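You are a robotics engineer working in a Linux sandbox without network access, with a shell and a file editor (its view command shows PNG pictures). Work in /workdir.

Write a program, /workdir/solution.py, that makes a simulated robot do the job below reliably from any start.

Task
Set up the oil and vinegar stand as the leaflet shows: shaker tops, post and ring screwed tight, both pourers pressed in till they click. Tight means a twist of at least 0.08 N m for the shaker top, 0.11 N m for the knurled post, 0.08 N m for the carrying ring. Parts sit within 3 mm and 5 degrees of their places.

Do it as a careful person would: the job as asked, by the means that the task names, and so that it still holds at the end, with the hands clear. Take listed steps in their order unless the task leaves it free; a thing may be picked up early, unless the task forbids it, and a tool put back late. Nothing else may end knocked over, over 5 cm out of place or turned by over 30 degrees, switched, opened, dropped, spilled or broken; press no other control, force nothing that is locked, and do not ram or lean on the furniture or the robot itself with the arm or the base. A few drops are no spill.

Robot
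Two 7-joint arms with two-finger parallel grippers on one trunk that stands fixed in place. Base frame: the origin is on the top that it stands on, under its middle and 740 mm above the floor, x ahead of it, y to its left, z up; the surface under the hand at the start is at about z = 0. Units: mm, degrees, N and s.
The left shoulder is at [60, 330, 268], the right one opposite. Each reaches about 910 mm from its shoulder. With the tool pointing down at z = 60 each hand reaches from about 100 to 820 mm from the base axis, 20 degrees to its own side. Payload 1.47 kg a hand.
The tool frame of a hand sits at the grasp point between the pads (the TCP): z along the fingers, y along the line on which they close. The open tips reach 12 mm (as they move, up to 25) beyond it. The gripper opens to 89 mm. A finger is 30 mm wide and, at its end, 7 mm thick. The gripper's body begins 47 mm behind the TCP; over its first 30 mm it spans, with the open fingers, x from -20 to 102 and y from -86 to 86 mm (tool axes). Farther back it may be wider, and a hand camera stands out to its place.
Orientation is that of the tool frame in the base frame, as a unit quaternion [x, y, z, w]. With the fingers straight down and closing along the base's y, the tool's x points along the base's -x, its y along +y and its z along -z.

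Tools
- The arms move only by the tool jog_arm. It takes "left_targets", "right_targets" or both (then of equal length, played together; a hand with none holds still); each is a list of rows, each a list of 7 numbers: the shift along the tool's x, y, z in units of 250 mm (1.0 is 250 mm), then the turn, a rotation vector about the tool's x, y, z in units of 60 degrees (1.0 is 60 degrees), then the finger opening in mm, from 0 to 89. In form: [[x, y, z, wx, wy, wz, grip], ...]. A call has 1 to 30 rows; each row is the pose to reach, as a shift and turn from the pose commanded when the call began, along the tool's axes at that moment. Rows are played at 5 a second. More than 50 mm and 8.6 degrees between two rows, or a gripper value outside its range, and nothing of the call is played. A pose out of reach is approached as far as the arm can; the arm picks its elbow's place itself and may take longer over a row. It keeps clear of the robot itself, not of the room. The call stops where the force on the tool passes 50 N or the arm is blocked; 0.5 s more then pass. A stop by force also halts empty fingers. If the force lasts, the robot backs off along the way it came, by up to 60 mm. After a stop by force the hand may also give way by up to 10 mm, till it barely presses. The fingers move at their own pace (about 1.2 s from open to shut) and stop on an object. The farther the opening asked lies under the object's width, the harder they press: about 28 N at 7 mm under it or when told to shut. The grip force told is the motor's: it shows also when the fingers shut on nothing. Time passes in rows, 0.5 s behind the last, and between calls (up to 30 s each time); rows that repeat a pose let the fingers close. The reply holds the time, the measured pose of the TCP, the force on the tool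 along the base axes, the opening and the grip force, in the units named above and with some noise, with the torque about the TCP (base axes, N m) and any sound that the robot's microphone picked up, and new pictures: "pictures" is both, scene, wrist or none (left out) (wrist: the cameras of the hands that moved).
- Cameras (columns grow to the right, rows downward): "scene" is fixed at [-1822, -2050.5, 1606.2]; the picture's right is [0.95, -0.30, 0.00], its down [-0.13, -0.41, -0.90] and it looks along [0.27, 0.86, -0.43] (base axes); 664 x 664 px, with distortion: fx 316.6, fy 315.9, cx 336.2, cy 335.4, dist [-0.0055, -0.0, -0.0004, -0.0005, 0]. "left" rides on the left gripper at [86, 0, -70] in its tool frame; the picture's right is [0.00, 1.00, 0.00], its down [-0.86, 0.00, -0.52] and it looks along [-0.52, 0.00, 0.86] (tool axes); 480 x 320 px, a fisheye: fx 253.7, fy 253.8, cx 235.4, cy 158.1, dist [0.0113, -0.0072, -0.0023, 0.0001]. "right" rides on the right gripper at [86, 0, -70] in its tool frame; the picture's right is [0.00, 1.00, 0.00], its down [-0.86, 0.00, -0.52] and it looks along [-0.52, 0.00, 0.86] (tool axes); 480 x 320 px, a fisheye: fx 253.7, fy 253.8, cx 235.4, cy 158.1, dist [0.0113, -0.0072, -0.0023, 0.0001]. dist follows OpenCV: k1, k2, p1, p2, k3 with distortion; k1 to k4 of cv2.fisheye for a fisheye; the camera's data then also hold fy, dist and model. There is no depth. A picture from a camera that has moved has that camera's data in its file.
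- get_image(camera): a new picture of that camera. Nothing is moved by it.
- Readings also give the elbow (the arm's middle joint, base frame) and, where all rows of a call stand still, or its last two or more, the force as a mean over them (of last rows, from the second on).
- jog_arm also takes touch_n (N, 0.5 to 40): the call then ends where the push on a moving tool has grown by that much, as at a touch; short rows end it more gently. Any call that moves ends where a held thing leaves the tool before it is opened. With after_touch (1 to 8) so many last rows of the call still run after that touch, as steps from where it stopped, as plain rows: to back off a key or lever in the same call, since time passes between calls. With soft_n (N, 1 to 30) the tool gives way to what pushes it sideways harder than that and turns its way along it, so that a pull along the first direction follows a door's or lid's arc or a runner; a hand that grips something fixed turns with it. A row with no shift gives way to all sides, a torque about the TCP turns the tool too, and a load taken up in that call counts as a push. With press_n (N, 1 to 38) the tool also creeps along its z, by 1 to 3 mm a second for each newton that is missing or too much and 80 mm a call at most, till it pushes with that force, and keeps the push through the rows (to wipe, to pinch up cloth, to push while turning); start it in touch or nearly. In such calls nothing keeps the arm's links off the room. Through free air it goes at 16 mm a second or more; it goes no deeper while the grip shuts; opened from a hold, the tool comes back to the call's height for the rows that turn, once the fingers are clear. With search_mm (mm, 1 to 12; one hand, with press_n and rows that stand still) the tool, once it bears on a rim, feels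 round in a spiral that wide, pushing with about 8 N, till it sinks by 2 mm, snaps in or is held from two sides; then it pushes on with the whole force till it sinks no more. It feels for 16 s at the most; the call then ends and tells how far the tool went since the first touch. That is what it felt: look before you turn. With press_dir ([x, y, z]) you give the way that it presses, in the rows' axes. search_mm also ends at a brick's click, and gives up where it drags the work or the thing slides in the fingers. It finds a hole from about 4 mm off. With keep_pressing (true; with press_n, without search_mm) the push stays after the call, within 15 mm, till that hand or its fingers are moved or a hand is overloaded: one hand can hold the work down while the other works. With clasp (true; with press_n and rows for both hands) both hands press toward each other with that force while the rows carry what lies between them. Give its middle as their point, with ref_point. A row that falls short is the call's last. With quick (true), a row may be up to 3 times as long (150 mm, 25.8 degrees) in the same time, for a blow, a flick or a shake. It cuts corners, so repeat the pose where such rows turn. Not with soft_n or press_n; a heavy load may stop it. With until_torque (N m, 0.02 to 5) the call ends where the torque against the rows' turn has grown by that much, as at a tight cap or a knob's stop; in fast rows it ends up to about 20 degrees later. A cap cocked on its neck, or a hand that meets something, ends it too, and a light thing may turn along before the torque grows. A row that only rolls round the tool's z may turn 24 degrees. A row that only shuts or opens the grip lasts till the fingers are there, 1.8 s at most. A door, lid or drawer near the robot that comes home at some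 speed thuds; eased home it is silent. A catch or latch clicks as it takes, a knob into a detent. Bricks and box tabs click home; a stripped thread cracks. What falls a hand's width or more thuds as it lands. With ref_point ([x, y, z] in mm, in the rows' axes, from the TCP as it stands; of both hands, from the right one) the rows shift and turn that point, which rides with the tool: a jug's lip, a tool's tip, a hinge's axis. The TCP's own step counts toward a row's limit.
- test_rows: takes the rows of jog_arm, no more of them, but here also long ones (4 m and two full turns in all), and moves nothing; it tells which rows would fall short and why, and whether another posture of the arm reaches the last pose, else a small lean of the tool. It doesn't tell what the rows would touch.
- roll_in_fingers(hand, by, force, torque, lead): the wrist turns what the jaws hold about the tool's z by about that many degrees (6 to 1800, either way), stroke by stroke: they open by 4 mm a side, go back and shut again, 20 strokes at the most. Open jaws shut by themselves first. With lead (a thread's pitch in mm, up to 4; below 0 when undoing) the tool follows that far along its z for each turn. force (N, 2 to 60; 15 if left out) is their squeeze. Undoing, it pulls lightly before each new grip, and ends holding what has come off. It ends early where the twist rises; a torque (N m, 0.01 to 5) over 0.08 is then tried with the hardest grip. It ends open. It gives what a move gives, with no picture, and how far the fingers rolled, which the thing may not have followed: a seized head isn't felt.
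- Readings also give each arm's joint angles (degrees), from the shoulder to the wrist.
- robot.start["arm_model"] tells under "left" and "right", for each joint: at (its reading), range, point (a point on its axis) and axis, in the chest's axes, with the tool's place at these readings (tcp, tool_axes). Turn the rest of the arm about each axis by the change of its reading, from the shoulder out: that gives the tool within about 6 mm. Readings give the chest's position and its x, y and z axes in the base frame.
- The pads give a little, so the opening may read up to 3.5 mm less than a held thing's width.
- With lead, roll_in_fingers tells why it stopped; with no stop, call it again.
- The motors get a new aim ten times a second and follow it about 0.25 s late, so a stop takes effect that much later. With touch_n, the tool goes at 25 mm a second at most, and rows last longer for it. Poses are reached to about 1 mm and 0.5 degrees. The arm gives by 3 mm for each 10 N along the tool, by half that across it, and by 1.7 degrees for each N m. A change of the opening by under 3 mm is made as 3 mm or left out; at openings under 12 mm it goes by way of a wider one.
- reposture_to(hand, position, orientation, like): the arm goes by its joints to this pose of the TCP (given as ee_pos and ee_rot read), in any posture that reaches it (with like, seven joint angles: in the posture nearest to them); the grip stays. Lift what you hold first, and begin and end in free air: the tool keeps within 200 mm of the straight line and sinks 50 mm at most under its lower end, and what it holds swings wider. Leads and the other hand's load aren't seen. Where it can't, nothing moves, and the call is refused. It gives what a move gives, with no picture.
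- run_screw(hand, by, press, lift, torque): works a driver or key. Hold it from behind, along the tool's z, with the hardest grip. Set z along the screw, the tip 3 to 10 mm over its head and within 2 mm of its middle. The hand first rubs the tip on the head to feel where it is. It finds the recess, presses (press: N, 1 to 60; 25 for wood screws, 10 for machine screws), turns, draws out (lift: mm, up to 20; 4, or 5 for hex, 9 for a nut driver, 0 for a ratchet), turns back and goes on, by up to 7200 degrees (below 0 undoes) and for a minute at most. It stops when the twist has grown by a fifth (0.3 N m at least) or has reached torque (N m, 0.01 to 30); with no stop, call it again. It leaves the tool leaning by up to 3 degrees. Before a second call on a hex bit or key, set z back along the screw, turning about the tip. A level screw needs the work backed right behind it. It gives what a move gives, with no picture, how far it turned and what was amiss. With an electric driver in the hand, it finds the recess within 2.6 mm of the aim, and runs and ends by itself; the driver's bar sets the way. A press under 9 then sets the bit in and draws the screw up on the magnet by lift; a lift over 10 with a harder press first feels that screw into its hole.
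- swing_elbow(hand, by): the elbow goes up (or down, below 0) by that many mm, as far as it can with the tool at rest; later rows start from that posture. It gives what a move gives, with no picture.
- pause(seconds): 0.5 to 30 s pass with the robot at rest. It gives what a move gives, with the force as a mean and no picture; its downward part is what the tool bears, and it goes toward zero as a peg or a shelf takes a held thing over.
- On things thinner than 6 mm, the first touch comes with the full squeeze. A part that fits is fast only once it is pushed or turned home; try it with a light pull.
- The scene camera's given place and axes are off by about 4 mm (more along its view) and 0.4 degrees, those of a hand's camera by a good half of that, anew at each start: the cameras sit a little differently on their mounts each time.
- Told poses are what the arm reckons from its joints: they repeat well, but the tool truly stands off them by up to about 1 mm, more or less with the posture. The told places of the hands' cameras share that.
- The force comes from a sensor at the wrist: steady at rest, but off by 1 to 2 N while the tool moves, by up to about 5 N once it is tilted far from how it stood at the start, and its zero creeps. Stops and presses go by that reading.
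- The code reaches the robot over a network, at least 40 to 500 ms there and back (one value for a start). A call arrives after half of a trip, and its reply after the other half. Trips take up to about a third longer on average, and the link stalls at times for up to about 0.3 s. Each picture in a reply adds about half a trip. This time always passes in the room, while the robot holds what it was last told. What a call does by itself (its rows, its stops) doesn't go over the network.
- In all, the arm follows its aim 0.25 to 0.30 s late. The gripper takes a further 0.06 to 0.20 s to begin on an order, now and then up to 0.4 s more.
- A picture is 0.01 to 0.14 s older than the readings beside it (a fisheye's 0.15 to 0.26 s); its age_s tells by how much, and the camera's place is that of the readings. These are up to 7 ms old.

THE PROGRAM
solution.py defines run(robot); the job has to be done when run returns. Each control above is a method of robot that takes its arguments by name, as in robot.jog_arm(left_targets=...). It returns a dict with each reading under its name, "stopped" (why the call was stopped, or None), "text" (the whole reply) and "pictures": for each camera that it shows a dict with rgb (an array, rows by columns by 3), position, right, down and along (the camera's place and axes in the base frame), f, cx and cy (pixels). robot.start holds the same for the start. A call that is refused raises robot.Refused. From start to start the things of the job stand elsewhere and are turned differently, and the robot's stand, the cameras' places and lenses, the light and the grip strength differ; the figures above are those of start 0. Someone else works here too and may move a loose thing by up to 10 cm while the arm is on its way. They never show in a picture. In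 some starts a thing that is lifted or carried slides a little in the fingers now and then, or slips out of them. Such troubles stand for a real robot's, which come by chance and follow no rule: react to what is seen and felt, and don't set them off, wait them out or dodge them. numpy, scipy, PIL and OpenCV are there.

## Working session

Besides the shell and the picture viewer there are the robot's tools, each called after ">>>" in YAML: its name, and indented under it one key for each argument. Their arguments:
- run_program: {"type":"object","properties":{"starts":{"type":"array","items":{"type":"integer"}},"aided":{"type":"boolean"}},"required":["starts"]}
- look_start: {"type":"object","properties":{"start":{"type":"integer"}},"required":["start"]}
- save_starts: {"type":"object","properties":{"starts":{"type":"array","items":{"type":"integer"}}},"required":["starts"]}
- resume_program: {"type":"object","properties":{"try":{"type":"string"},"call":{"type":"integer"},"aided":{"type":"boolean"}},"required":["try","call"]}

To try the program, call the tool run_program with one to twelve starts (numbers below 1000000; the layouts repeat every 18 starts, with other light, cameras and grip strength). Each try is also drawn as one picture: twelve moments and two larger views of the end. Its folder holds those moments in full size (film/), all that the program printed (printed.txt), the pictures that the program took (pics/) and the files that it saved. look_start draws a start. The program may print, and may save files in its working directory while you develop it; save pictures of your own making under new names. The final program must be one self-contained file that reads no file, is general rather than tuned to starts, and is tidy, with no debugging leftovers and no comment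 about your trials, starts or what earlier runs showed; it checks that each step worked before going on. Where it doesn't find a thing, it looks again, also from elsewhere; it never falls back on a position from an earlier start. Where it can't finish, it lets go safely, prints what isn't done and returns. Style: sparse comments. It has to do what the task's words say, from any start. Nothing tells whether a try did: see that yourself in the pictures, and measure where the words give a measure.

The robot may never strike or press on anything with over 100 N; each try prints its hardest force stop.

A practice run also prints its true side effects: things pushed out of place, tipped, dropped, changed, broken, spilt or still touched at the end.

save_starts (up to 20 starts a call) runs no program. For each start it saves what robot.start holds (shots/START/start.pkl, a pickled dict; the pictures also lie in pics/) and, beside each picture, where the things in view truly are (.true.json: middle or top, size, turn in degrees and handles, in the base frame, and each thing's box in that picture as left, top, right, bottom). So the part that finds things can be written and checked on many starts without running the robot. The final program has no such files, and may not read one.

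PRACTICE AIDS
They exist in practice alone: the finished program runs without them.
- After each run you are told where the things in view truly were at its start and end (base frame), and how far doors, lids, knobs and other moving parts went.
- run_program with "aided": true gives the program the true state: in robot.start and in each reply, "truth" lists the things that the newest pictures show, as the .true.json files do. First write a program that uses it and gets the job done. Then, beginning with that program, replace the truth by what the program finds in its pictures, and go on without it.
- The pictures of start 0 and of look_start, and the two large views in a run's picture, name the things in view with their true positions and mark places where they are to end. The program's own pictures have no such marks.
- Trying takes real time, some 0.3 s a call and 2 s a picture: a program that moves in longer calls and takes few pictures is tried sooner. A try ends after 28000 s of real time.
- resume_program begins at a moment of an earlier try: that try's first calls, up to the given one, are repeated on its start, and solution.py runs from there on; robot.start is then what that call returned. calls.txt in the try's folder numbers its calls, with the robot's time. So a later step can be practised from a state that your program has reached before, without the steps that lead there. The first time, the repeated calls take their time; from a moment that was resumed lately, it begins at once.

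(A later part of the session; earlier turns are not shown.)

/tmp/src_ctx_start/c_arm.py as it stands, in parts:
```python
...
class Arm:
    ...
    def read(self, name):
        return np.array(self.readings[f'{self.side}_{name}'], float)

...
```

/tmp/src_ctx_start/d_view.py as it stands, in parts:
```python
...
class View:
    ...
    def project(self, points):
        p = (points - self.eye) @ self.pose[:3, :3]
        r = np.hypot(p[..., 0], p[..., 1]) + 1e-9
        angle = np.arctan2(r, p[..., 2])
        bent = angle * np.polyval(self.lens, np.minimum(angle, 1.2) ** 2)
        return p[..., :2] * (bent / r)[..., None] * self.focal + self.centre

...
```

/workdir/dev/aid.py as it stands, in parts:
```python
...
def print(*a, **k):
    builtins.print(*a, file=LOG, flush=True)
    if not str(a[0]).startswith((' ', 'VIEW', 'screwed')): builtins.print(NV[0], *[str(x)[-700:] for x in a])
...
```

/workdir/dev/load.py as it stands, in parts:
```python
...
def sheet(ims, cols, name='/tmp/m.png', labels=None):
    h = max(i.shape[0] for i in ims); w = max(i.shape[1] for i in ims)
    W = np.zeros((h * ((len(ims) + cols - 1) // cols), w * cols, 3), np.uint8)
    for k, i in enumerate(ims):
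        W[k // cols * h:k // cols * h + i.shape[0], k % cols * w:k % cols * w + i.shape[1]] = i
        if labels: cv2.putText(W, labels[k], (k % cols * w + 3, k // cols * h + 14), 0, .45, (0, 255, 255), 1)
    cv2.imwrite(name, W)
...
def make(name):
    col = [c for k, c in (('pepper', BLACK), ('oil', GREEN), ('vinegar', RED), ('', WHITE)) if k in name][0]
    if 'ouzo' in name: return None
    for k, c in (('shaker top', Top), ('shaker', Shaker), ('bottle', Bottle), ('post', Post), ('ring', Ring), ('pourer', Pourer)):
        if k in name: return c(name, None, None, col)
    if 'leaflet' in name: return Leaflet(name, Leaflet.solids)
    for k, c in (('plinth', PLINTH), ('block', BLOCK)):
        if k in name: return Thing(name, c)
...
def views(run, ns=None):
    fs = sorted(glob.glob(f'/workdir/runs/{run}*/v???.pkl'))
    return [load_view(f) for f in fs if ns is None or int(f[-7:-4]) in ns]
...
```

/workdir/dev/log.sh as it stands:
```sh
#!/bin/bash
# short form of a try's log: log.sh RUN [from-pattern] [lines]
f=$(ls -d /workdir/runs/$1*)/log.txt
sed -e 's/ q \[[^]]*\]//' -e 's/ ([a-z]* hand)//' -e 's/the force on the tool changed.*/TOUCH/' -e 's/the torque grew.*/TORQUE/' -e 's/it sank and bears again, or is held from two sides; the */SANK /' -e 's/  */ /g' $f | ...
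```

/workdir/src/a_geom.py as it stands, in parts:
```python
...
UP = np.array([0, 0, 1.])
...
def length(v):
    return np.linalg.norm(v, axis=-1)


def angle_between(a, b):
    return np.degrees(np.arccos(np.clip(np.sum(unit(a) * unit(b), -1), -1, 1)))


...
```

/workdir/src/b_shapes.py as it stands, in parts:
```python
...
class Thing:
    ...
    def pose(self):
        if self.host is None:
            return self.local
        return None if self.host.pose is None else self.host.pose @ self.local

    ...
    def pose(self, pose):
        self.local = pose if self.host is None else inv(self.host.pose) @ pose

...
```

```bash
cd /workdir && sed -i 's#runs/$1\*)#runs/$1)#' dev/log.sh && sed -i "s#runs/{run}\*/v#runs/{run}/v#" dev/load.py && dev/log.sh 032_start10 "VIEW 42" 75
```

```text
VIEW 42 pick left cpu 171
 fit plinth 0.82 moved [0.6 0.5 0. ] [ 0. 0. -0.2] truth [305.0, -50.0, 20.0] -90.0 0 err [ 1.8 -0.3 63.8]
 fit pourer 0.68 moved [0.5 0.2 0. ] [-0. 0. 0.9] truth [438.0, -123.0, 11.0] -177.0 90 err [0.1 0. 0. ]
 614 l jog1 [ 440.9 -122.8 73.2] w 47.6 F [1.2 0.2 0.2] Tz -0.01 
 617 l jog9 {'touch_n': 7} [ 440.9 -123.1 28.2] w 47.6 F [ 1.5 -0.1 0.3] Tz -0.01 
 619 l jog1 [ 440.8 -123.1 28.3] w 21.6 F [ 1.1 -0.1 0.4] Tz 0.00 
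 621 l jog7 [ 440.9 -123.2 52.4] w 21.6 F [ 1.2 0.4 -0.6] Tz 0.00 
 623 l rep [437.5 -39.1 115.6] w 21.6 F [ 2. -0.6 0. ] Tz -0.10 
 626 l rep [423.1 -5.5 232.1] w 21.6 F [ 3.5 -1.7 0.3] Tz -0.43 
 628 l rep [352. 15.8 195.5] w 21.6 F [ 5.5 -4.5 -0.2] Tz -1.02 
VIEW 43 bring_over left cpu 172
 fit pourer 0.81 moved [-0.2 -0.1 0.3] [-0.5 0.4 0. ] truth [337.0, 7.0, 192.0] 30.0 0 err [0.2 0.4 0.6]
 fit plinth 0.51 moved [-2.3 -0.9 -0. ] [ 0. 0. -0.3] truth [305.0, -50.0, 20.0] -90.0 0 err [-0.6 -1.2 64. ]
 fit plinth 0.54 moved [-2.7 -0.7 0. ] [ 0. 0. -0.5] truth [305.0, -50.0, 20.0] -90.0 0 err [-0.9 -1. 64. ]
 fit oil bottle 0.46 moved [-0. -0. 0.] [ 0. 0. -0.] truth [336.0, 8.0, 78.0] -123.0 0 err [-1.3 -1.2 -0. ]
 632 l jog1 [348.8 15.4 186.4] w 21.6 F [ 5.6 -4.8 -0.2] Tz -1.04 
 633 l jog3 {'touch_n': 7} [348.9 15.4 175.1] w 21.6 F [ 5.5 -4.4 -0.1] Tz -0.99 
 637 l jog19 {'touch_n': 5} [349.8 14.4 155.8] w 21.6 F [ 5.5 -4.5 0.8] Tz -1.05 row 16: TOUCH
 639 l jog1 [349.8 14.4 155.7] w 31.2 F [ 5.6 -4.7 -0.1] Tz -1.03 
 640 l jog3 [401.9 44.8 156.8] w 31.2 F [ 5.3 -4.9 -0.3] Tz -1.04 
VIEW 44 check_seated left cpu 172
 fit plinth 0.64 moved [-1.3 -0.6 -0.2] [ 0. 0. -0.] truth [305.0, -50.0, 20.0] -90.0 0 err [-1.9 -1.8 71.3]
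 fit pourer 0.72 moved [ 0.3 -0.2 -1.7] [-0.2 0.3 0. ] truth [336.0, 7.0, 152.0] 39.0 0 err [-2.1 -0.8 -1.9]
 644 l jog1 [401.5 44.7 156.7] w 13.2 F [ 5.1 -4.5 -0.2] Tz -0.97 
 646 l rep [452.4 83.3 168.7] w 13.2 F [ 2.6 -1.2 0.3] Tz -0.11 
 649 l rep [333.3 5.9 237.9] w 13.2 F [ 1.5 -0.2 -0.1] Tz -0.01 
VIEW 45 reach_down left cpu 173
 fit plinth 0.67 moved [ 3.3 1.1 -0.1] [0. 0. 0.3] truth [305.0, -50.0, 20.0] -90.0 0 err [ 1.4 -0.7 71.4]
 fit pourer 0.8 moved [ 0.8 -1.6 0. ] [0. 0. 0.] truth [336.0, 7.0, 152.0] 39.0 0 err [ 1.3 -1.1 -0.1]
 652 l jog1 [337.6 6.1 223.7] w 13.2 F [ 1.3 -0.1 0.3] Tz -0.01 
 655 l jog9 {'touch_n': 7} [337.4 5.7 178.6] w 13.2 F [ 1.4 -0.1 0.3] Tz -0.01 
 656 l jog1 [337.5 5.6 174.9] w 13.2 F [1. 0.3 1.7] Tz -0.01 
 657 l jog1 [337.7 5.4 174.8] w 13.6 F [0.5 0.8 4.2] Tz 0.00 
 658 l jog1 [337.5 5.6 174.6] w 13.6 F [1.1 0. 5.3] Tz -0.01 
 659 l jog1 [337.8 5. 174.4] w 13.6 F [-0.2 1.5 8.9] Tz -0.01 
 660 l jog1 [337.8 4.9 174.3] w 13.6 F [ 0. 1.5 10.5] Tz -0.01 
 661 l jog1 [337.9 4.5 174.2] w 14.0 F [-0.8 1.9 12.5] Tz -0.01 
 662 l jog1 [337.8 4.5 174.1] w 14.0 F [-0.8 2. 15.2] Tz -0.02 
 663 l jog1 [337.7 4.4 174.2] w 14.0 F [-1. 2.1 16.9] Tz 0.00 
 664 l jog1 [337.4 4.7 174.1] w 14.4 F [-0.9 1.8 18.1] Tz 0.00 
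 666 l jog1 [337.7 4.4 174.6] w 10.8 F [-1.3 2.6 21.9] Tz -0.02 {'heard': 'snap'}
 667 l jog8 [335.3 7.7 193.4] w 13.6 F [0.9 0.1 0.1] Tz -0.02 row 4: the held thing left the tool; the commanded pose is now 
stopped in row 4: the held thing left the tool; the commanded pose is now the measured one
 670 l jog2 [334.6 8.2 233.8] w 13.6 F [ 1. 0.3 -0.1] Tz 0.00 
 674 l jog1 [334.8 8.3 233.8] w 13.6 F [ 1.2 -0.1 0. ] Tz -0.01 
 675 l rep [336.1 7.4 238.5] w 13.6 F [ 1. -0.1 0.1] Tz -0.01 
VIEW 46 reach_down left cpu 174
 fit plinth 0.63 moved [-0. -0.3 -0.2] [ 0. 0. -0.] truth [305.0, -50.0, 20.0] -90.0 0 err [ 1.4 -1. 71.3]
 fit pourer 0.82 moved [ 0.8 -2.1 0. ] [0. 0. 0.] truth [336.0, 7.0, 151.0] 42.0 0 err [ 1.2 -1.9 0.8]
 678 l jog1 [337.1 4.8 222.9] w 13.6 F [0.9 0.2 0.2] Tz 0.00 
 681 l jog9 {'touch_n': 7} [337. 5.1 178. ] w 13.6 F [ 1.1 -0.2 0.5] Tz 0.01 
 682 l jog1 [337. 4.8 174.1] w 13.6 F [1.1 0.2 0.1] Tz -0.01 
 683 l jog1 [337.4 5. 173.6] w 13.6 F [1.4 0.1 1.5] Tz -0.02 
 684 l jog1 [337.6 4.8 173.4] w 13.6 F [0.8 0.2 3.9] Tz -0.01 
 685 l jog1 [337.7 4.8 173.2] w 13.6 F [0.6 0.4 7.2] Tz 0.00 
 686 l jog1 [337.7 4.7 173.2] w 13.6 F [-0.2 0.6 9. ] Tz 0.00 
 687 l jog1 [337.9 4.4 173.5] w 14.0 F [-0.3 1.1 10.6] Tz -0.01 
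 688 l jog1 [338.2 4.1 173.4] w 14.4 F [-1.1 2.1 14.3] Tz 0.00 
 689 l jog1 [338.6 3.6 174.4] w 8.8 F [-1.8 2.6 18.6] Tz 0.00 
 690 l jog1 [338.6 3.6 174. ] w 9.6 F [-0.1 3. 19.8] Tz -0.03 
 692 l jog1 [338.6 3.8 174. ] w 9.6 F [-1.2 2.4 21.5] Tz 0.00 
 692 l jog1 [338.5 3.8 173.9] w 9.6 F [-1. 3.3 24.9] Tz -0.02 
 694 l jog1 [338.5 4. 173.9] w 9.6 F [-1.3 2.9 26.4] Tz 0.00 
 695 l jog1 [338.6 4.3 174.2] w 9.6 F [-1.8 3.2 28.1] Tz -0.01 
 696 l jog1 [338.6 4.2 174.1] w 9.6 F [-1.3 4. 31.1] Tz -0.01 
 697 l jog1 [338.5 4.4 174.1] w 9.6 F [-1.7 3. 32.6] Tz 0.00 
 698 l jog1 [338.4 4.3 174.1] w 9.6 F [-0.7 3.5 35.7] Tz -0.02 
 699 l jog1 [338.4 4.5 174. ] w 9.6 F [-1. 2.5 36.9] Tz -0.01 
 700 l jog1 [338.5 4.4 174. ] w 9.6 F [-2.2 3.3 40.5] Tz 0.00 
 701 l jog1 [338.4 4.3 174. ] w 9.6 F [-1.3 4. 42.2] Tz -0.01 
 702 l jog10 [332.3 11.4 193.5] w 12.8 F [1.1 0.5 0.2] Tz 0.00 row 6: the held thing left the tool; the commanded pose is now 
stopped in row 6: the held thing left the tool; the commanded pose is now the measured one
 705 l jog2 [332. 11.6 233.2] w 12.8 F [ 1.1 -0.1 -0.1] Tz -0.01 
 708 l jog1 [332. 11.5 233.4] w 12.8 F [ 1. -0.1 0.1] Tz -0.01 
 710 l rep [336.8 7.3 238.5] w 12.8 F [ 0.8 0.2 -0.1] Tz -0.01 
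```

```bash
cd /workdir && dev/log.sh 032_start4 "VIEW 21" 75
```

```text
VIEW 21 check_seated left cpu 16
 fit shaker top 0.85 moved [-2.9 -3.7 0. ] [0. 0. 0.] truth [123.0, 3.0, 9.0] 1.0 0 err [ 0.8 -3.7 -0.5]
 fit plinth 0.67 moved [ 0.3 -0.4 -0.1] [0. 0. 0.] truth [251.0, -102.0, 20.0] -45.0 0 err [ 0. -0.6 18.4]
 fit pepper shaker 0.7 moved [-0.4 0.3 -2.4] [-0.3 -0.4 0.3] truth [257.0, -160.0, 49.0] -45.0 0 err [ 0.6 0.1 -3. ]
 156 l jog1 [ 251.5 -152.8 133.1] w 59.2 F [0. 0. 0.] Tz 0.00 
 158 l rep [131.5 -7.6 87.7] w 59.2 F [ 0.1 -0.1 0.2] Tz 0.00 
VIEW 22 pick left cpu 38
 fit shaker top 0.81 moved [1.4 2.3 0. ] [-0. 0. 0.] truth [123.0, 3.0, 9.0] 1.0 0 err [ 2.2 -1.5 -0.5]
 fit plinth 0.62 moved [2.3 1.9 0. ] [0. 0. 0.2] truth [251.0, -102.0, 20.0] -45.0 0 err [ 2.3 1.3 18.4]
 fit plinth 0.62 moved [2.3 1.9 0. ] [0. 0. 0.2] truth [251.0, -102.0, 20.0] -45.0 0 err [ 2.3 1.3 18.4]
 fit shaker top 0.66 moved [0.4 0.2 0. ] [ 0. -0. -0.1] truth [123.0, 3.0, 9.0] 1.0 0 err [ 2.6 -1.2 -0.5]
 160 l jog1 [133.4 -4.9 72.8] w 59.2 F [ 0.2 0.1 -0.1] Tz 0.00 
 162 l jog9 {'touch_n': 7} [133.1 -4.7 27.8] w 59.2 F [0.4 0.1 0.1] Tz 0.00 
 164 l jog1 [133.1 -4.7 28. ] w 32.8 F [0.4 0.2 0.4] Tz 0.00 
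 166 l jog7 [132.7 -4.6 52.8] w 32.8 F [ 0.4 0.1 -0.5] Tz -0.01 
 167 l rep [133.1 -4.5 123.3] w 32.8 F [ 0.1 -0.3 -0.1] Tz -0.01 
 169 l rep [ 307. -238.3 110.9] w 32.8 F [ 0.4 0.1 -0.2] Tz 0.00 
 170 l rep [ 264. -312.1 57.7] w 32.8 F [ 0.3 0.1 -0.3] Tz -0.01 
VIEW 23 bring_over left cpu 38
 fit shaker top 0.87 moved [-0.2 -0.1 -2.3] [ 0.8 -1. -0.1] truth [253.0, -319.0, 39.0] 77.0 0 err [ 2.5 1.6 -2.2]
 173 l jog1 [ 264.8 -312.2 46.1] w 32.8 F [ 0. 0.1 -0.1] Tz 0.00 
 174 l jog3 {'touch_n': 7} [ 264.6 -312.2 35.2] w 32.8 F [ 0.4 0. -0.1] Tz 0.00 
 176 l jog9 {'touch_n': 5} [ 264.7 -312.6 27.5] w 32.8 F [0.1 0.2 0.9] Tz 0.00 row 9: TOUCH
 178 l jog1 [ 264.7 -312.6 27.4] w 42.4 F [ 0.2 -0.2 0.2] Tz 0.00 
 179 l jog3 [ 265.7 -311.1 87.2] w 42.4 F [ 0.1 -0.1 -0.1] Tz 0.00 
 193 l jog1 [ 265.7 -311.4 87.5] w 58.4 F [0.1 0.2 0. ] Tz 0.00 
 195 l rep [ 267.3 -311.1 158.3] w 58.4 F [-0.1 0. 0. ] Tz 0.01 
 197 l rep [ 449.9 -130.8 187.2] w 58.4 F [ 0. -0.3 -0.2] Tz 0.03 
 198 l rep [546.7 -53.7 316.7] w 58.4 F [-0.2 -0.5 -0.3] Tz 0.09 
 200 l rep [502.3 -91.1 399.4] w 58.4 F [-0.4 -0.3 -0.2] Tz 0.10 
 202 l rep [ 412.3 -210.2 218.3] w 58.4 F [-0.3 -0.3 0. ] Tz 0.09 
 REFUSED reposture_to [ 68. 24. 2. 122. -132. 68. 149.] [ 85. 34. 0. 114. -114. 41. 146.] [ 209. -276. 57.]
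reposture_to was refused: it found no way there; nothing moved
 217 l jog1 [ 412.3 -210.3 217.4] w 43.2 F [-0.1 0. 0.1] Tz 0.05 
 218 l rep [ 263.8 -257.9 158.8] w 43.2 F [-0.1 0.1 0.4] Tz 0.04 
 219 l rep [ 220.2 -265.5 55.5] w 43.2 F [-0.2 0.1 0.2] Tz 0.03 
VIEW 24 pick left cpu 61
 fit shaker top 0.74 moved [ 0.7 -2.1 -0. ] [ 0. 0. -0.] truth [254.0, -320.0, 9.0] 77.0 0 err [ 2.5 0.1 -0.5]
 fit shaker top 0.8 moved [-0. -0. 0.] [-0. -0. 0.] truth [254.0, -320.0, 9.0] 77.0 0 err [ 2.5 0. -0.5]
 221 l jog1 [ 227.9 -278.4 49.5] w 43.2 F [0.1 0.3 0.3] Tz -0.01 
 224 l jog9 {'touch_n': 7} [ 250.3 -310.6 27.4] w 43.2 F [-0.2 0.1 0.3] Tz 0.03 
 225 l jog1 [ 250.3 -310.6 27.2] w 32.8 F [-0.2 0.1 0.7] Tz 0.04 
 227 l jog7 [ 250.8 -310.3 52.3] w 32.8 F [ 0.2 0. -0.1] Tz -0.01 
 230 l rep [ 487.7 -267.4 230.2] w 32.8 F [0.1 0. 0. ] Tz 0.02 
 234 l rep [ 491.8 -336.1 157.8] w 32.8 F [0.2 0.3 0.5] Tz -0.03 
 237 l rep [ 401.6 -410.4 57.2] w 32.8 F [0. 0. 0.3] Tz 0.01 
VIEW 25 bring_over left cpu 61
 fit shaker top 0.53 moved [ 1.4 -1. -1. ] [-0.1 0.1 0.2] truth [414.0, -423.0, 47.0] -130.0 90 err [ 3.4 -0.2 -1.8]
 fit shaker top 0.92 moved [ 8. -6.6 -3.3] [4.5 5.2 0.2] truth [414.0, -423.0, 47.0] -130.0 90 err [ 9.9 -5.6 -5.1]
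 240 l jog2 [ 392.5 -402.7 43.8] w 32.8 F [-0.1 0.1 -0.1] Tz 0.01 
 241 l jog3 {'touch_n': 7} [ 392.7 -403.6 33.3] w 32.8 F [0.3 0. 0.4] Tz -0.01 
 243 l jog9 {'touch_n': 5} [ 392.7 -403.2 28.5] w 32.8 F [0. 0.4 1.3] Tz 0.00 row 8: TOUCH
 244 l jog1 [ 391.8 -402.8 28.3] w 42.4 F [ 0.2 0. -0.1] Tz 0.00 
 246 l jog3 [ 365.3 -378.3 75.3] w 42.4 F [0.3 0.4 0. ] Tz -0.03 
 247 r jog1 [ 242.5 -644.6 486.7] w 58.8 F [ 0. 0.2 -0.2] Tz 0.00 
 249 l rep [ 537.2 -185.4 249.8] w 42.4 F [ 0.1 -0.2 0.1] Tz 0.02 
 251 l rep [537.5 40.6 387.7] w 42.4 F [ 0.5 0.2 -0.2] Tz 0.01 
 252 l rep [401.8 206.1 486.9] w 42.4 F [0.3 0. 0. ] Tz 0.01 
 254 r rep [ 402.8 -597.6 289.5] w 58.8 F [-0.1 0.1 0. ] Tz 0.00 
 257 r rep [ 442.3 -445.4 89.7] w 58.8 F [0. 0.1 0. ] Tz 0.00 
VIEW 26 pick right cpu 62
 fit shaker top 0.3 moved [-0.8 -2.6 0. ] [-0. 0. -0.4] truth [388.0, -405.0, 9.0] -164.0 180 err [ 27. -20.4 7.5]
 fit shaker top 0.49 moved [-11.3 8.5 0. ] [-0. 0. -3.9] truth [388.0, -405.0, 9.0] -164.0 180 err [16.2 -9.7 7.5]
 fit shaker top 0.78 moved [ 0.3 -4.9 0. ] [-0. 0. 0.] truth [512.0, -113.0, 9.0] 52.0 0 err [ 1. -4.4 -0.5]
 fit shaker top 0.47 moved [-0. 0.1 0. ] [-0. 0. -0.2] truth [388.0, -405.0, 9.0] -164.0 180 err [16.2 -9.6 7.5]
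 fit shaker top 0.44 moved [-0.2 -0.7 0. ] [-0. 0. 1.2] truth [388.0, -405.0, 9.0] -164.0 180 err [ 16.1 -10.3 7.5]
 260 r jog1 [ 442.2 -445.5 89.7] w 58.8 F [-0.1 0. 0. ] Tz 0.00 
 261 r rep [ 428.2 -438. 90.1] w 58.8 F [ 0. 0. -0.3] Tz 0.00 
VIEW 27 pick right cpu 62
 fit shaker top 0.6 moved [-2.8 0.4 0. ] [ 0. 0. -0.7] truth [388.0, -405.0, 9.0] -164.0 180 err [13.3 -9.3 7.5]
 fit shaker top 0.69 moved [-5.5 -1.3 0. ] [0. 0. 1.7] truth [388.0, -405.0, 9.0] -164.0 180 err [ 10.8 -10.7 7.5]
 fit shaker top 0.84 moved [-0.8 -3.7 0. ] [0. 0. 0.] truth [512.0, -113.0, 9.0] 52.0 0 err [ 0.2 -8. -0.5]
 fit shaker top 0.62 moved [-0.2 0.1 0. ] [-0. -0. -1.3] truth [388.0, -405.0, 9.0] -164.0 180 err [12.9 -9.4 7.5]
 263 r jog1 [ 421.6 -436.5 75.3] w 58.8 F [0.2 0.2 0.1] Tz 0.01 
 265 r jog9 {'touch_n': 7} [ 414. -427.3 32.2] w 58.8 F [ 0.2 0.2 -0.4] Tz 0.02 
```

```bash
cd /workdir && dev/log.sh 032_start12 "VIEW 3" 1000 | grep -n -m1 "knurled" ; cat runs/032_start12/printed.txt | head -8 | cut -c1-170; dev/log.sh 032_start12 "" 1000 | grep -B32 -A12 -m1 "lose knurled"
```

```text
9: found knurled post [ 478.8 -172.4 74.7] truth [478.0, -174.0, 75.0] -47.0 0 err [ 0.8 1.6 -0.3]
7 lose salt shaker in look [ 268.8 -311.6   28.5] truth [275.0, -240.0, 29.0] -107.0 0 err [ -6.2 -71.6  -0.5]
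12 no free way for the right arm
12 no free way for the right arm
12 no free way for the right arm
12 no free way for the right arm
12 no free way for the right arm
12 no free way for the right arm
12 no free way for the right arm
 418 r jog1 [ 327.4 -159.5 96.2] w 44.8 F [-0.1 0.2 -0.2] Tz 0.00 
 420 r jog3 [ 327.4 -159.5 156.6] w 44.8 F [ 0.1 0.3 -0.4] Tz 0.01 
VIEW 25 check_seated right cpu 194
 fit plinth 0.73 moved [ 1.8 1.6 -0. ] [0. 0. 0.] truth [322.0, -102.0, 20.0] -45.0 0 err [ 1.3 0.4 22.5]
 fit shaker top 0.83 moved [-0.1 0.5 -0.5] [-0.3 -0.4 -0. ] truth [328.0, -160.0, 77.0] -156.0 0 err [ 1.9 1. -1. ]
screwed shaker top 543.2710919030395
 426 r jog1 [ 327.4 -159.5 156.5] w 44.8 F [ 0.1 0.3 -0.3] Tz 0.01 
 428 r rep [ 478.7 -171.9 198.7] w 44.8 F [ 0. 0.1 -0.3] Tz 0.01 
VIEW 26 pick right cpu 195
 fit block 0.98 moved [-3.8 4.3 0. ] [ 0. 0. -0.7] truth [519.0, -218.0, 10.0] -47.0 0 err [-1.1 1.9 0. ]
 fit knurled post 0.64 moved [-1. 0.1 0. ] [ 0. 0. -0.] truth [478.0, -174.0, 75.0] -47.0 0 err [-0.2 1.7 -0.3]
 434 r jog1 [ 478.2 -172.2 184.1] w 44.8 F [ 0.1 0.4 -0.5] Tz 0.02 
 437 r jog9 {'touch_n': 7} [ 477.8 -172.5 139.1] w 44.8 F [-0.2 0.3 -0.3] Tz 0.00 
 439 r jog1 [ 477.9 -172.5 139.3] w 20.0 F [ 0.1 0.1 -0.1] Tz 0.00 
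 442 r jog7 [ 477.2 -172.3 164.2] w 20.0 F [ 0.2 0.5 -2.2] Tz 0.01 
 444 r rep [ 371.1 -108.8 231.6] w 20.0 F [ 0.2 0.4 -2.3] Tz 0.00 
 446 r rep [331.4 -92.7 190. ] w 20.0 F [ 0.1 0.2 -2.5] Tz 0.01 
VIEW 27 bring_over right cpu 195
 fit knurled post 0.48 moved [-2.4 -1.9 -0.9] [-0.9 1.1 -0. ] truth [332.0, -93.0, 126.0] -23.0 0 err [-1.2 -0.6 -1.2]
 fit knurled post 0.61 moved [-3.4 -2.7 -4.4] [-0.2 0.5 0.1] truth [332.0, -93.0, 126.0] -23.0 0 err [-3. -2.2 -4.7]
 fit plinth 0.7 moved [-1.6 1.3 -0.2] [0. 0. 0.1] truth [322.0, -102.0, 20.0] -45.0 0 err [-0.3 1.7 22.3]
 450 r jog1 [331.9 -90.1 184.8] w 20.0 F [-0.1 0.1 -1.9] Tz 0.01 
 452 r jog3 {'touch_n': 7} [332.3 -89.7 174.8] w 20.0 F [ 0.1 0.4 -2.2] Tz 0.00 
 455 r jog14 {'touch_n': 5} [332.6 -89.4 166.4] w 20.0 F [ 0. 0.3 -2.1] Tz 0.01 row 9: TOUCH
 457 r jog5 [334.4 -87.8 166. ] w 20.0 F [0.2 0.4 7. ] Tz 0.02 
 475 r jog5 {'search_mm': 4} [333.5 -88.6 164.2] w 19.6 F [1.3 0.6 4.8] Tz 0.00 {'the right tool went since the first touch': [-0.8, -0.7, -1.8]}
 477 r jog1 [333.6 -88.7 164.2] w 30.1 F [-0.1 0.3 -0.4] Tz 0.00 
 479 r jog3 [331.1 -90.5 219.6] w 30.1 F [-0.2 0.5 -0.5] Tz 0.00 
VIEW 28 check_seated right cpu 196
 fit plinth 0.58 moved [-1. 0.2 -0.1] [ 0. 0. -0.1] truth [322.0, -102.0, 20.0] -45.0 0 err [-1.3 1.9 61.6]
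 fit plinth 0.6 moved [-1. 0.1 -0.4] [ 0. 0. -0.] truth [322.0, -102.0, 20.0] -45.0 0 err [-1.3 1.8 61.4]
 fit knurled post 0.08 moved [-0.5 0.6 0.2] [-2. -1.8 0. ] truth [379.0, -37.0, 22.0] -43.0 103 err [-52.5 -51.6 71.8]
lose knurled post in check_seated [329.2 -91.6 93.6] truth [379.0, -37.0, 22.0] -43.0 103 err [-49.8 -54.6 71.6]
the knurled post is not where it was
 490 r jog1 [331. -90.6 219.2] w 88.7 F [ 0.1 0.5 -0.3] Tz 0.00 
 492 r rep [ 332.8 -115.2 287.1] w 88.7 F [ 0.1 0.5 -0.3] Tz -0.01 
 cal 0.52 [-1.3 -1. -1.5]
VIEW 29 search right cpu 197
 496 r rep [278.2 -13.4 273.1] w 88.7 F [-0.1 0.3 -0.8] Tz 0.01 
VIEW 30 search right cpu 197
 501 r rep [368.4 -29.2 224. ] w 88.7 F [-0.1 0.6 -0.6] Tz 0.01 
VIEW 31 search right cpu 198
 506 r rep [375.3 12.3 261. ] w 88.7 F [-0.1 0.5 -0.6] Tz 0.00 
VIEW 32 search right cpu 199
refound knurled post True 4 [377.5 -36.4 18.9] 101.0 truth [379.0, -37.0, 22.0] -43.0 103 err [-1.5 0.6 -3.1]
```

```bash
cd /workdir && dev/log.sh 032_start13 "VIEW 55" 52; echo; dev/log.sh 032_start13 "VIEW 18" 9; head -12 runs/032_start13/printed.txt | cut -c1-170
```

```text
VIEW 55 pick left cpu 177
 fit block 0.56 moved [0.6 0.1 0. ] [ 0. 0. -0.5] truth [410.0, -191.0, 10.0] -45.0 0 err [ 1.1 0.4 -0. ]
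 fit block 0.58 moved [-0.4 -1. 0. ] [ 0. 0. -0.7] truth [410.0, -191.0, 10.0] -45.0 0 err [ 0.2 -0.6 -0. ]
 fit knurled post 0.56 moved [-4.1 2.4 0. ] [ 0. 0. -0.] truth [368.0, -148.0, 75.0] -45.0 0 err [-3.1 2.1 -0.2]
 fit knurled post 0.59 moved [-4.4 2.7 0. ] [ 0. 0. -0.] truth [368.0, -148.0, 75.0] -45.0 0 err [-3.4 2.4 -0.2]
 537 l jog1 [ 365. -146.1 184.4] w 46.2 F [ 0.7 0.2 -0.4] Tz -0.02 
 540 l jog9 {'touch_n': 7} [ 365.3 -145.6 138.5] w 46.2 F [ 0.3 0.1 -0.4] Tz -0.02 
 541 l jog1 [ 365.3 -145.8 138.9] w 20.1 F [ 0.5 0.1 -0.4] Tz -0.01 
 544 l jog7 [ 364.7 -145.7 163.9] w 20.1 F [ 0.6 0.5 -2.6] Tz -0.01 
 546 l rep [224.6 -58.8 229.6] w 20.1 F [ 0.7 0.4 -2.2] Tz -0.01 
 547 l rep [224.2 -58.7 189.9] w 20.1 F [ 0.6 0.3 -2.4] Tz -0.03 
VIEW 56 bring_over left cpu 178
 fit knurled post 0.55 moved [ 0.1 0.2 -3.1] [ 1.2 -0.1 -0. ] truth [224.0, -62.0, 126.0] -93.0 0 err [ 0.2 1.8 -3.1]
 fit knurled post 0.58 moved [ 0.2 -3.4 -5.6] [-1.5 -0.2 -0.2] truth [224.0, -62.0, 126.0] -93.0 0 err [ 0.2 1.5 -5.6]
 fit plinth 0.75 moved [ 0.3 -0.3 -0.3] [0. 0. 0.] truth [216.0, -67.0, 20.0] -45.0 0 err [ 0.1 -0.7 22.2]
 550 l jog1 [224.8 -56.4 183.4] w 20.1 F [ 0.5 0.4 -2.2] Tz -0.02 
 552 l jog3 {'touch_n': 7} [224.7 -56.7 172.2] w 20.1 F [ 0.4 0.4 -2.4] Tz -0.01 
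 555 l jog14 {'touch_n': 5} [225.2 -57.2 166.3] w 20.1 F [ 0.5 0.4 -2.3] Tz -0.02 row 8: TOUCH
 556 l jog5 [225.5 -59. 166. ] w 20.1 F [0.3 0.5 6.4] Tz -0.02 
 574 l jog5 {'search_mm': 4} [224.6 -58.2 164.3] w 20.1 F [ 2.4 -0.6 5.2] Tz -0.01 {'the left tool went since the first touch': [-0.7, 0.7, -1.8]}
the knurled post does not go in
 577 l jog1 [223.3 -56.1 183.1] w 20.1 F [ 0.7 0.2 -2.5] Tz -0.02 
 580 l rep [223.9 -56.5 224.5] w 20.1 F [ 0.8 0.2 -2.5] Tz -0.02 
 582 l rep [226.8 -58.1 192.7] w 20.1 F [ 0.6 0.3 -2.6] Tz 0.00 
VIEW 57 bring_over left cpu 178
 fit knurled post 0.6 moved [3.4 1.7 0.5] [ 0.6 -1.2 0. ] truth [224.0, -60.0, 130.0] -150.0 1 err [ 2.2 1.9 -4.3]
 fit knurled post 0.66 moved [ 2.3 0.7 -0.3] [-0.1 -0.4 0. ] truth [224.0, -60.0, 130.0] -150.0 1 err [ 2.2 1.7 -5.1]
 fit plinth 0.74 moved [-0.8 0.2 -0.4] [0. 0. 0.1] truth [216.0, -67.0, 20.0] -45.0 0 err [-0.7 -0.4 22.1]
 586 l jog1 [225.3 -57.8 183.4] w 20.1 F [ 0.1 0.6 -2.4] Tz -0.03 
 588 l jog3 {'touch_n': 7} [225.6 -57.6 171.9] w 20.1 F [ 0.3 0.5 -2.4] Tz -0.01 
 590 l jog14 {'touch_n': 5} [225.8 -58.4 164.4] w 20.1 F [ 0.3 0.3 -2.4] Tz -0.01 row 9: TOUCH
 592 l jog5 [226.5 -59.3 163.9] w 20.1 F [-0.2 1. 7.1] Tz -0.02 
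 609 l jog5 {'search_mm': 4} [226. -59.7 162.5] w 19.7 F [0.2 1.3 5.4] Tz -0.02 {'the left tool went since the first touch': [-0.6, -0.3, -1.5]}
the knurled post does not go in
 613 l jog2 [224.8 -58.4 183.7] w 19.7 F [ 0.4 0.3 -2.3] Tz -0.03 
 616 l rep [231.5 -38.4 202. ] w 19.7 F [ 0.3 0.3 -2.3] Tz -0.03 
 618 l rep [225.8 -59.6 192. ] w 19.7 F [ 0.3 0.2 -2.6] Tz -0.02 
VIEW 58 bring_over left cpu 179
 fit knurled post 0.64 moved [ 1. -0. 1.] [0.1 0.1 0. ] truth [223.0, -58.0, 132.0] 176.0 0 err [ 2.1 -1.1 -5.5]
 fit plinth 0.75 moved [-0.8 1.4 -0.3] [ 0. 0. -0.3] truth [216.0, -67.0, 20.0] -45.0 0 err [-1.5 0.9 22.2]
 622 l jog1 [223.3 -57.9 182.6] w 19.7 F [ 0.2 0.1 -2.4] Tz -0.02 
 623 l jog3 {'touch_n': 7} [223.3 -57.7 171.5] w 19.7 F [ 0.2 0.6 -2.3] Tz -0.02 
 626 l jog14 {'touch_n': 5} [223.6 -58. 162.9] w 19.7 F [ 0.2 0.4 -2.1] Tz -0.02 row 9: TOUCH
 628 l jog5 [224.6 -59.5 162.6] w 19.7 F [-0.5 2.3 6.2] Tz -0.02 
 645 l jog5 {'search_mm': 4} [224.4 -58.9 161.1] w 19.7 F [-0.1 0.5 5. ] Tz -0.02 {'the left tool went since the first touch': [-0.1, 0.5, -1.4]}
 647 l jog1 [224.5 -58.9 161.3] w 29.9 F [ 0. 0.7 -0.2] Tz -0.01 
 649 l jog3 [226. -57.5 216.1] w 29.9 F [ 0.1 0.3 -0.7] Tz -0.02 
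VIEW 59 check_seated left cpu 179
 fit plinth 0.64 moved [-0.2 -0.2 -0.2] [0. 0. 0.1] truth [216.0, -67.0, 20.0] -45.0 0 err [-1.8 0.8 61.6]
 fit knurled post 0.14 moved [-0.1 -0.5 -0. ] [ 1.7 -0.5 0. ] truth [160.0, -18.0, 27.0] -139.0 93 err [ 62. -42.3 66.5]
lose knurled post in check_seated [222.7 -57.7 93.6] truth [160.0, -18.0, 27.0] -139.0 93 err [ 62.7 -39.7 66.6]
the knurled post is not where it was

VIEW 18 pick left cpu 19
 fit pepper shaker 0.33 moved [-2.9 -1. 0. ] [0. 0. 2.] truth [142.0, 210.0, 29.0] 162.0 0 err [-0.9 -1.2 -0.5]
 fit pepper shaker 0.4 moved [-2.7 0.1 0. ] [0. 0. 2.5] truth [142.0, 210.0, 29.0] 162.0 0 err [-0.8 -0.1 -0.5]
lose pepper shaker in pick [143.9 209.8 28.5] truth [142.0, 210.0, 29.0] 162.0 0 err [ 1.9 -0.2 -0.5]
the pepper shaker is not where it was
 167 l jog2 [126.7 155.3 137.9] w 59.8 F [ 0.1 0.7 -0.5] Tz -0.02 
 170 l jog1 [126.9 155.4 137.6] w 88.7 F [ 0. 0.6 -0.5] Tz -0.02 
 172 l rep [139.9 131.2 270.5] w 88.7 F [ 0. 0.5 -0.5] Tz -0.01 
VIEW 19 search left cpu 19
11 lose salt shaker in pick [  72.  -115.8   28.5] truth [71.0, -115.0, 29.0] -7.0 0 err [ 1.  -0.8 -0.5]
11 the salt shaker is not where it was
13 refound salt shaker False 2 [  72.  -115.4   28.5] 0.0 truth [71.0, -115.0, 29.0] -7.0 0 err [ 1.  -0.4 -0.5]
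18 lose pepper shaker in pick [143.9 209.8  28.5] truth [142.0, 210.0, 29.0] 162.0 0 err [ 1.9 -0.2 -0.5]
18 the pepper shaker is not where it was
21 lose pepper shaker in pick [141.  207.8  28.5] truth [142.0, 210.0, 29.0] 162.0 0 err [-1.  -2.2 -0.5]
21 the pepper shaker is not where it was
24 lose pepper shaker in pick [142.3 210.   28.5] truth [142.0, 210.0, 29.0] 162.0 0 err [ 0.3  0.  -0.5]
24 the pepper shaker is not where it was
27 lose pepper shaker in pick [141.9 207.3  28.5] truth [142.0, 210.0, 29.0] 162.0 0 err [-0.1 -2.7 -0.5]
27 the pepper shaker is not where it was
30 lose pepper shaker in pick [142.1 209.3  28.5] truth [142.0, 210.0, 29.0] 162.0 0 err [ 0.1 -0.7 -0.5]
```

```bash
cd /workdir && cat dev/replay.py | head -40; cat > dev/inhand.py <<'EOF'
exec(open('/workdir/dev/load.py').read())
for run in sorted(glob.glob('/workdir/runs/03[02-9]_start*')):
    if len(sys.argv) > 1 and not any(a in run for a in sys.argv[1:]): continue
    if not os.path.exists(run + '/fits.pkl'): continue
    F = pickle.load(open(run + '/fits.pkl', 'rb')); seen = set()
    for f in F:
        if not f['held'] or f['view'] in seen: continue
        seen.add(f['view']); d = pickle.load(open(f"{run}/v{f['view']:03d}.pkl", 'rb'))
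        t = make(f['name']); t.pose = f['before']
        ts = [x for x in d['truth'] if f['name'] in x['name']]
        if not ts: continue
        x = min(ts, key=lambda x: length(x['centre'] - t.middle)); e = d['tcp'][:3, :3].T @ (x['centre'] - t.middle)
        print(run[-11:], f['view'], f['name'][:12].ljust(12), 'true-believed (tool axes)', np.round(e, 1), 'tilt', x['tilt'], 'believed', np.round(angle_between(t.pose[:3, 2], UP)), 'pitch', np.round(angle_between(d['tcp'][:3, 2], -UP)), '<<<' if length(e) > 3 or abs(x['tilt'] - angle_between(t.pose[:3, 2], UP)) > 2.5 else '')
EOF
python dev/inhand.py | grep '<<<'; python dev/inhand.py | wc -l
```

```text
exec(open('/workdir/dev/load.py').read())
import collections
def cases(runs):
    for r in runs:
        for d in sorted(glob.glob(f'/workdir/runs/{r}*')):
            if not os.path.exists(d + '/fits.pkl'): continue
            cache = {}
            for k, f in enumerate(pickle.load(open(d + '/fits.pkl', 'rb'))):
                if f['view'] not in cache: cache = {f['view']: load_view(f"{d}/v{f['view']:03d}.pkl")}
                v = cache[f['view']]; th = make(f['name']); th.pose = f['before']; oth = []
                for n, P in f['others']: o = make(n); o.pose = P; oth.append(o)
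                ts = [t for t in v.truth if th.name in t['name']]
                if ts: yield d[-11:], f, v, th, oth, min(ts, key=lambda t: length(t['centre'] - th.middle))
if __name__ == '__main__':
    if os.environ.get('PATCH'): exec(open(os.environ['PATCH']).read())
    S = collections.defaultdict(list); rng = np.random.default_rng(1); t0 = time.time(); seen = collections.Counter()
    for d, f, v, th, oth, t in cases(sys.argv[1:]):
        key = th.name.replace('shaker top', 'top').split()[0] + ' ' + ('held' if f['held'] else v.d['why'][:5])
        seen[d, key] += 1
        if length(t['centre'] - th.middle) > 8 or seen[d, key] > 4: continue
        u = fit(th, [v], f['sigma'], f['pivot'], oth); e = th.middle - t['centre']
        a = rng.uniform(0, 6.3); th.pose = at(*(rng.uniform(25, 70) * np.array([np.cos(a), np.sin(a), 0]))) @ f['before']
        w = fit(th, [v], f['sigma'], None, oth) if not f['held'] else 0
        S[key].append([u, length(e[:2]), w])
    for k in sorted(S):
        a = np.array(S[k]); print(f'{k:16s} n {len(a):2d} support min {a[:,0].min():.2f} mean {a[:,0].mean():.2f}  err mean {a[:,1].mean():.2f} max {a[:,1].max():.1f}  absent mean {a[:,2].mean():.2f} max {a[:,2].max():.2f}')
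    a = np.vstack(list(S.values())); print('all', a.mean(0), time.time() - t0)
/030_start3 14 salt shaker  true-believed (tool axes) [-0.2 -0.3  4.5] tilt 1 believed 0.0 pitch 0.0 <<<
/030_start3 17 pepper shake true-believed (tool axes) [-0.9 -0.3  3.9] tilt 0 believed 0.0 pitch 0.0 <<<
/030_start3 31 knurled post true-believed (tool axes) [ 0.5 -0.4 -3.1] tilt 0 believed 0.0 pitch 2.0 <<<
032_start12 34 knurled post true-believed (tool axes) [ 1.3  0.1 -3. ] tilt 1 believed 0.0 pitch 105.0 <<<
032_start13 56 knurled post true-believed (tool axes) [ 3.1  0.3 -0. ] tilt 0 believed 0.0 pitch 0.0 <<<
032_start13 57 knurled post true-believed (tool axes) [ 0.8 -0.7 -4.8] tilt 1 believed 0.0 pitch 1.0 <<<
032_start13 58 knurled post true-believed (tool axes) [ 1.5  0.7 -6.5] tilt 0 believed 0.0 pitch 2.0 <<<
/032_start4 23 shaker top   true-believed (tool axes) [-3.1 -0.2  0.1] tilt 0 believed 180.0 pitch 0.0 <<<
/032_start4 31 shaker top   true-believed (tool axes) [-0.5 -0.4 -0.5] tilt 180 believed 0.0 pitch 15.0 <<<
/032_start8 13 salt shaker  true-believed (tool axes) [-2.9 -0.3  0.3] tilt 4 believed 0.0 pitch 30.0 <<<
/032_start8 14 salt shaker  true-believed (tool axes) [-5.3  0.2  2.9] tilt 9 believed 0.0 pitch 36.0 <<<
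/032_start8 15 salt shaker  true-believed (tool axes) [-8.1  0.6  2.2] tilt 16 believed 0.0 pitch 42.0 <<<
/032_start8 16 salt shaker  true-believed (tool axes) [-7.6  1.4  1.6] tilt 15 believed 0.0 pitch 41.0 <<<
/032_start8 45 carrying rin true-believed (tool axes) [-1.6  0.1 -1.4] tilt 4 believed 0.0 pitch 90.0 <<<
122
```

```bash
cd /workdir && cat > dev/crop.py <<'EOF'
# crop.py KEY SIZE RUN:1,2 ...   crops round the true place of the nearest thing named KEY
exec(open('/workdir/dev/load.py').read())
key, half = sys.argv[1], float(sys.argv[2]); ims = []; lab = []
for a in sys.argv[3:]:
    r, n = a.split(':')
    for v in views(r, [int(k) for k in n.split(',')]):
        ts = [t for t in v.truth if key in t['name']]
        if not ts: continue
        t = min(ts, key=lambda t: length(t['centre'] - v.d['tcp'][:3, 3])); c = np.array(t['centre'], float)
        uv = v.project(c); h = half * 254 / length(c - v.eye)
        im = cv2.imdecode(v.d['picture']['rgb'], 1)[..., ::-1]; S = 300
        M = np.array([[S / (2 * h), 0, -(uv[0] - h) * S / (2 * h)], [0, S / (2 * h), -(uv[1] - h) * S / (2 * h)]])
        ims.append(cv2.warpAffine(np.ascontiguousarray(im), M, (S, S), flags=cv2.INTER_CUBIC)); lab.append(f"{r[4:]}:{v.d.get('n', '')} t{t['tilt']} d{length(c - v.eye):.0f}")
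sheet(ims, 4, labels=lab)
EOF
python dev/crop.py "shaker top" 30 032_start4:22,25,26,27,28,29,31 032_start1:40,50,53,56,59
```

```text
(no output)
```

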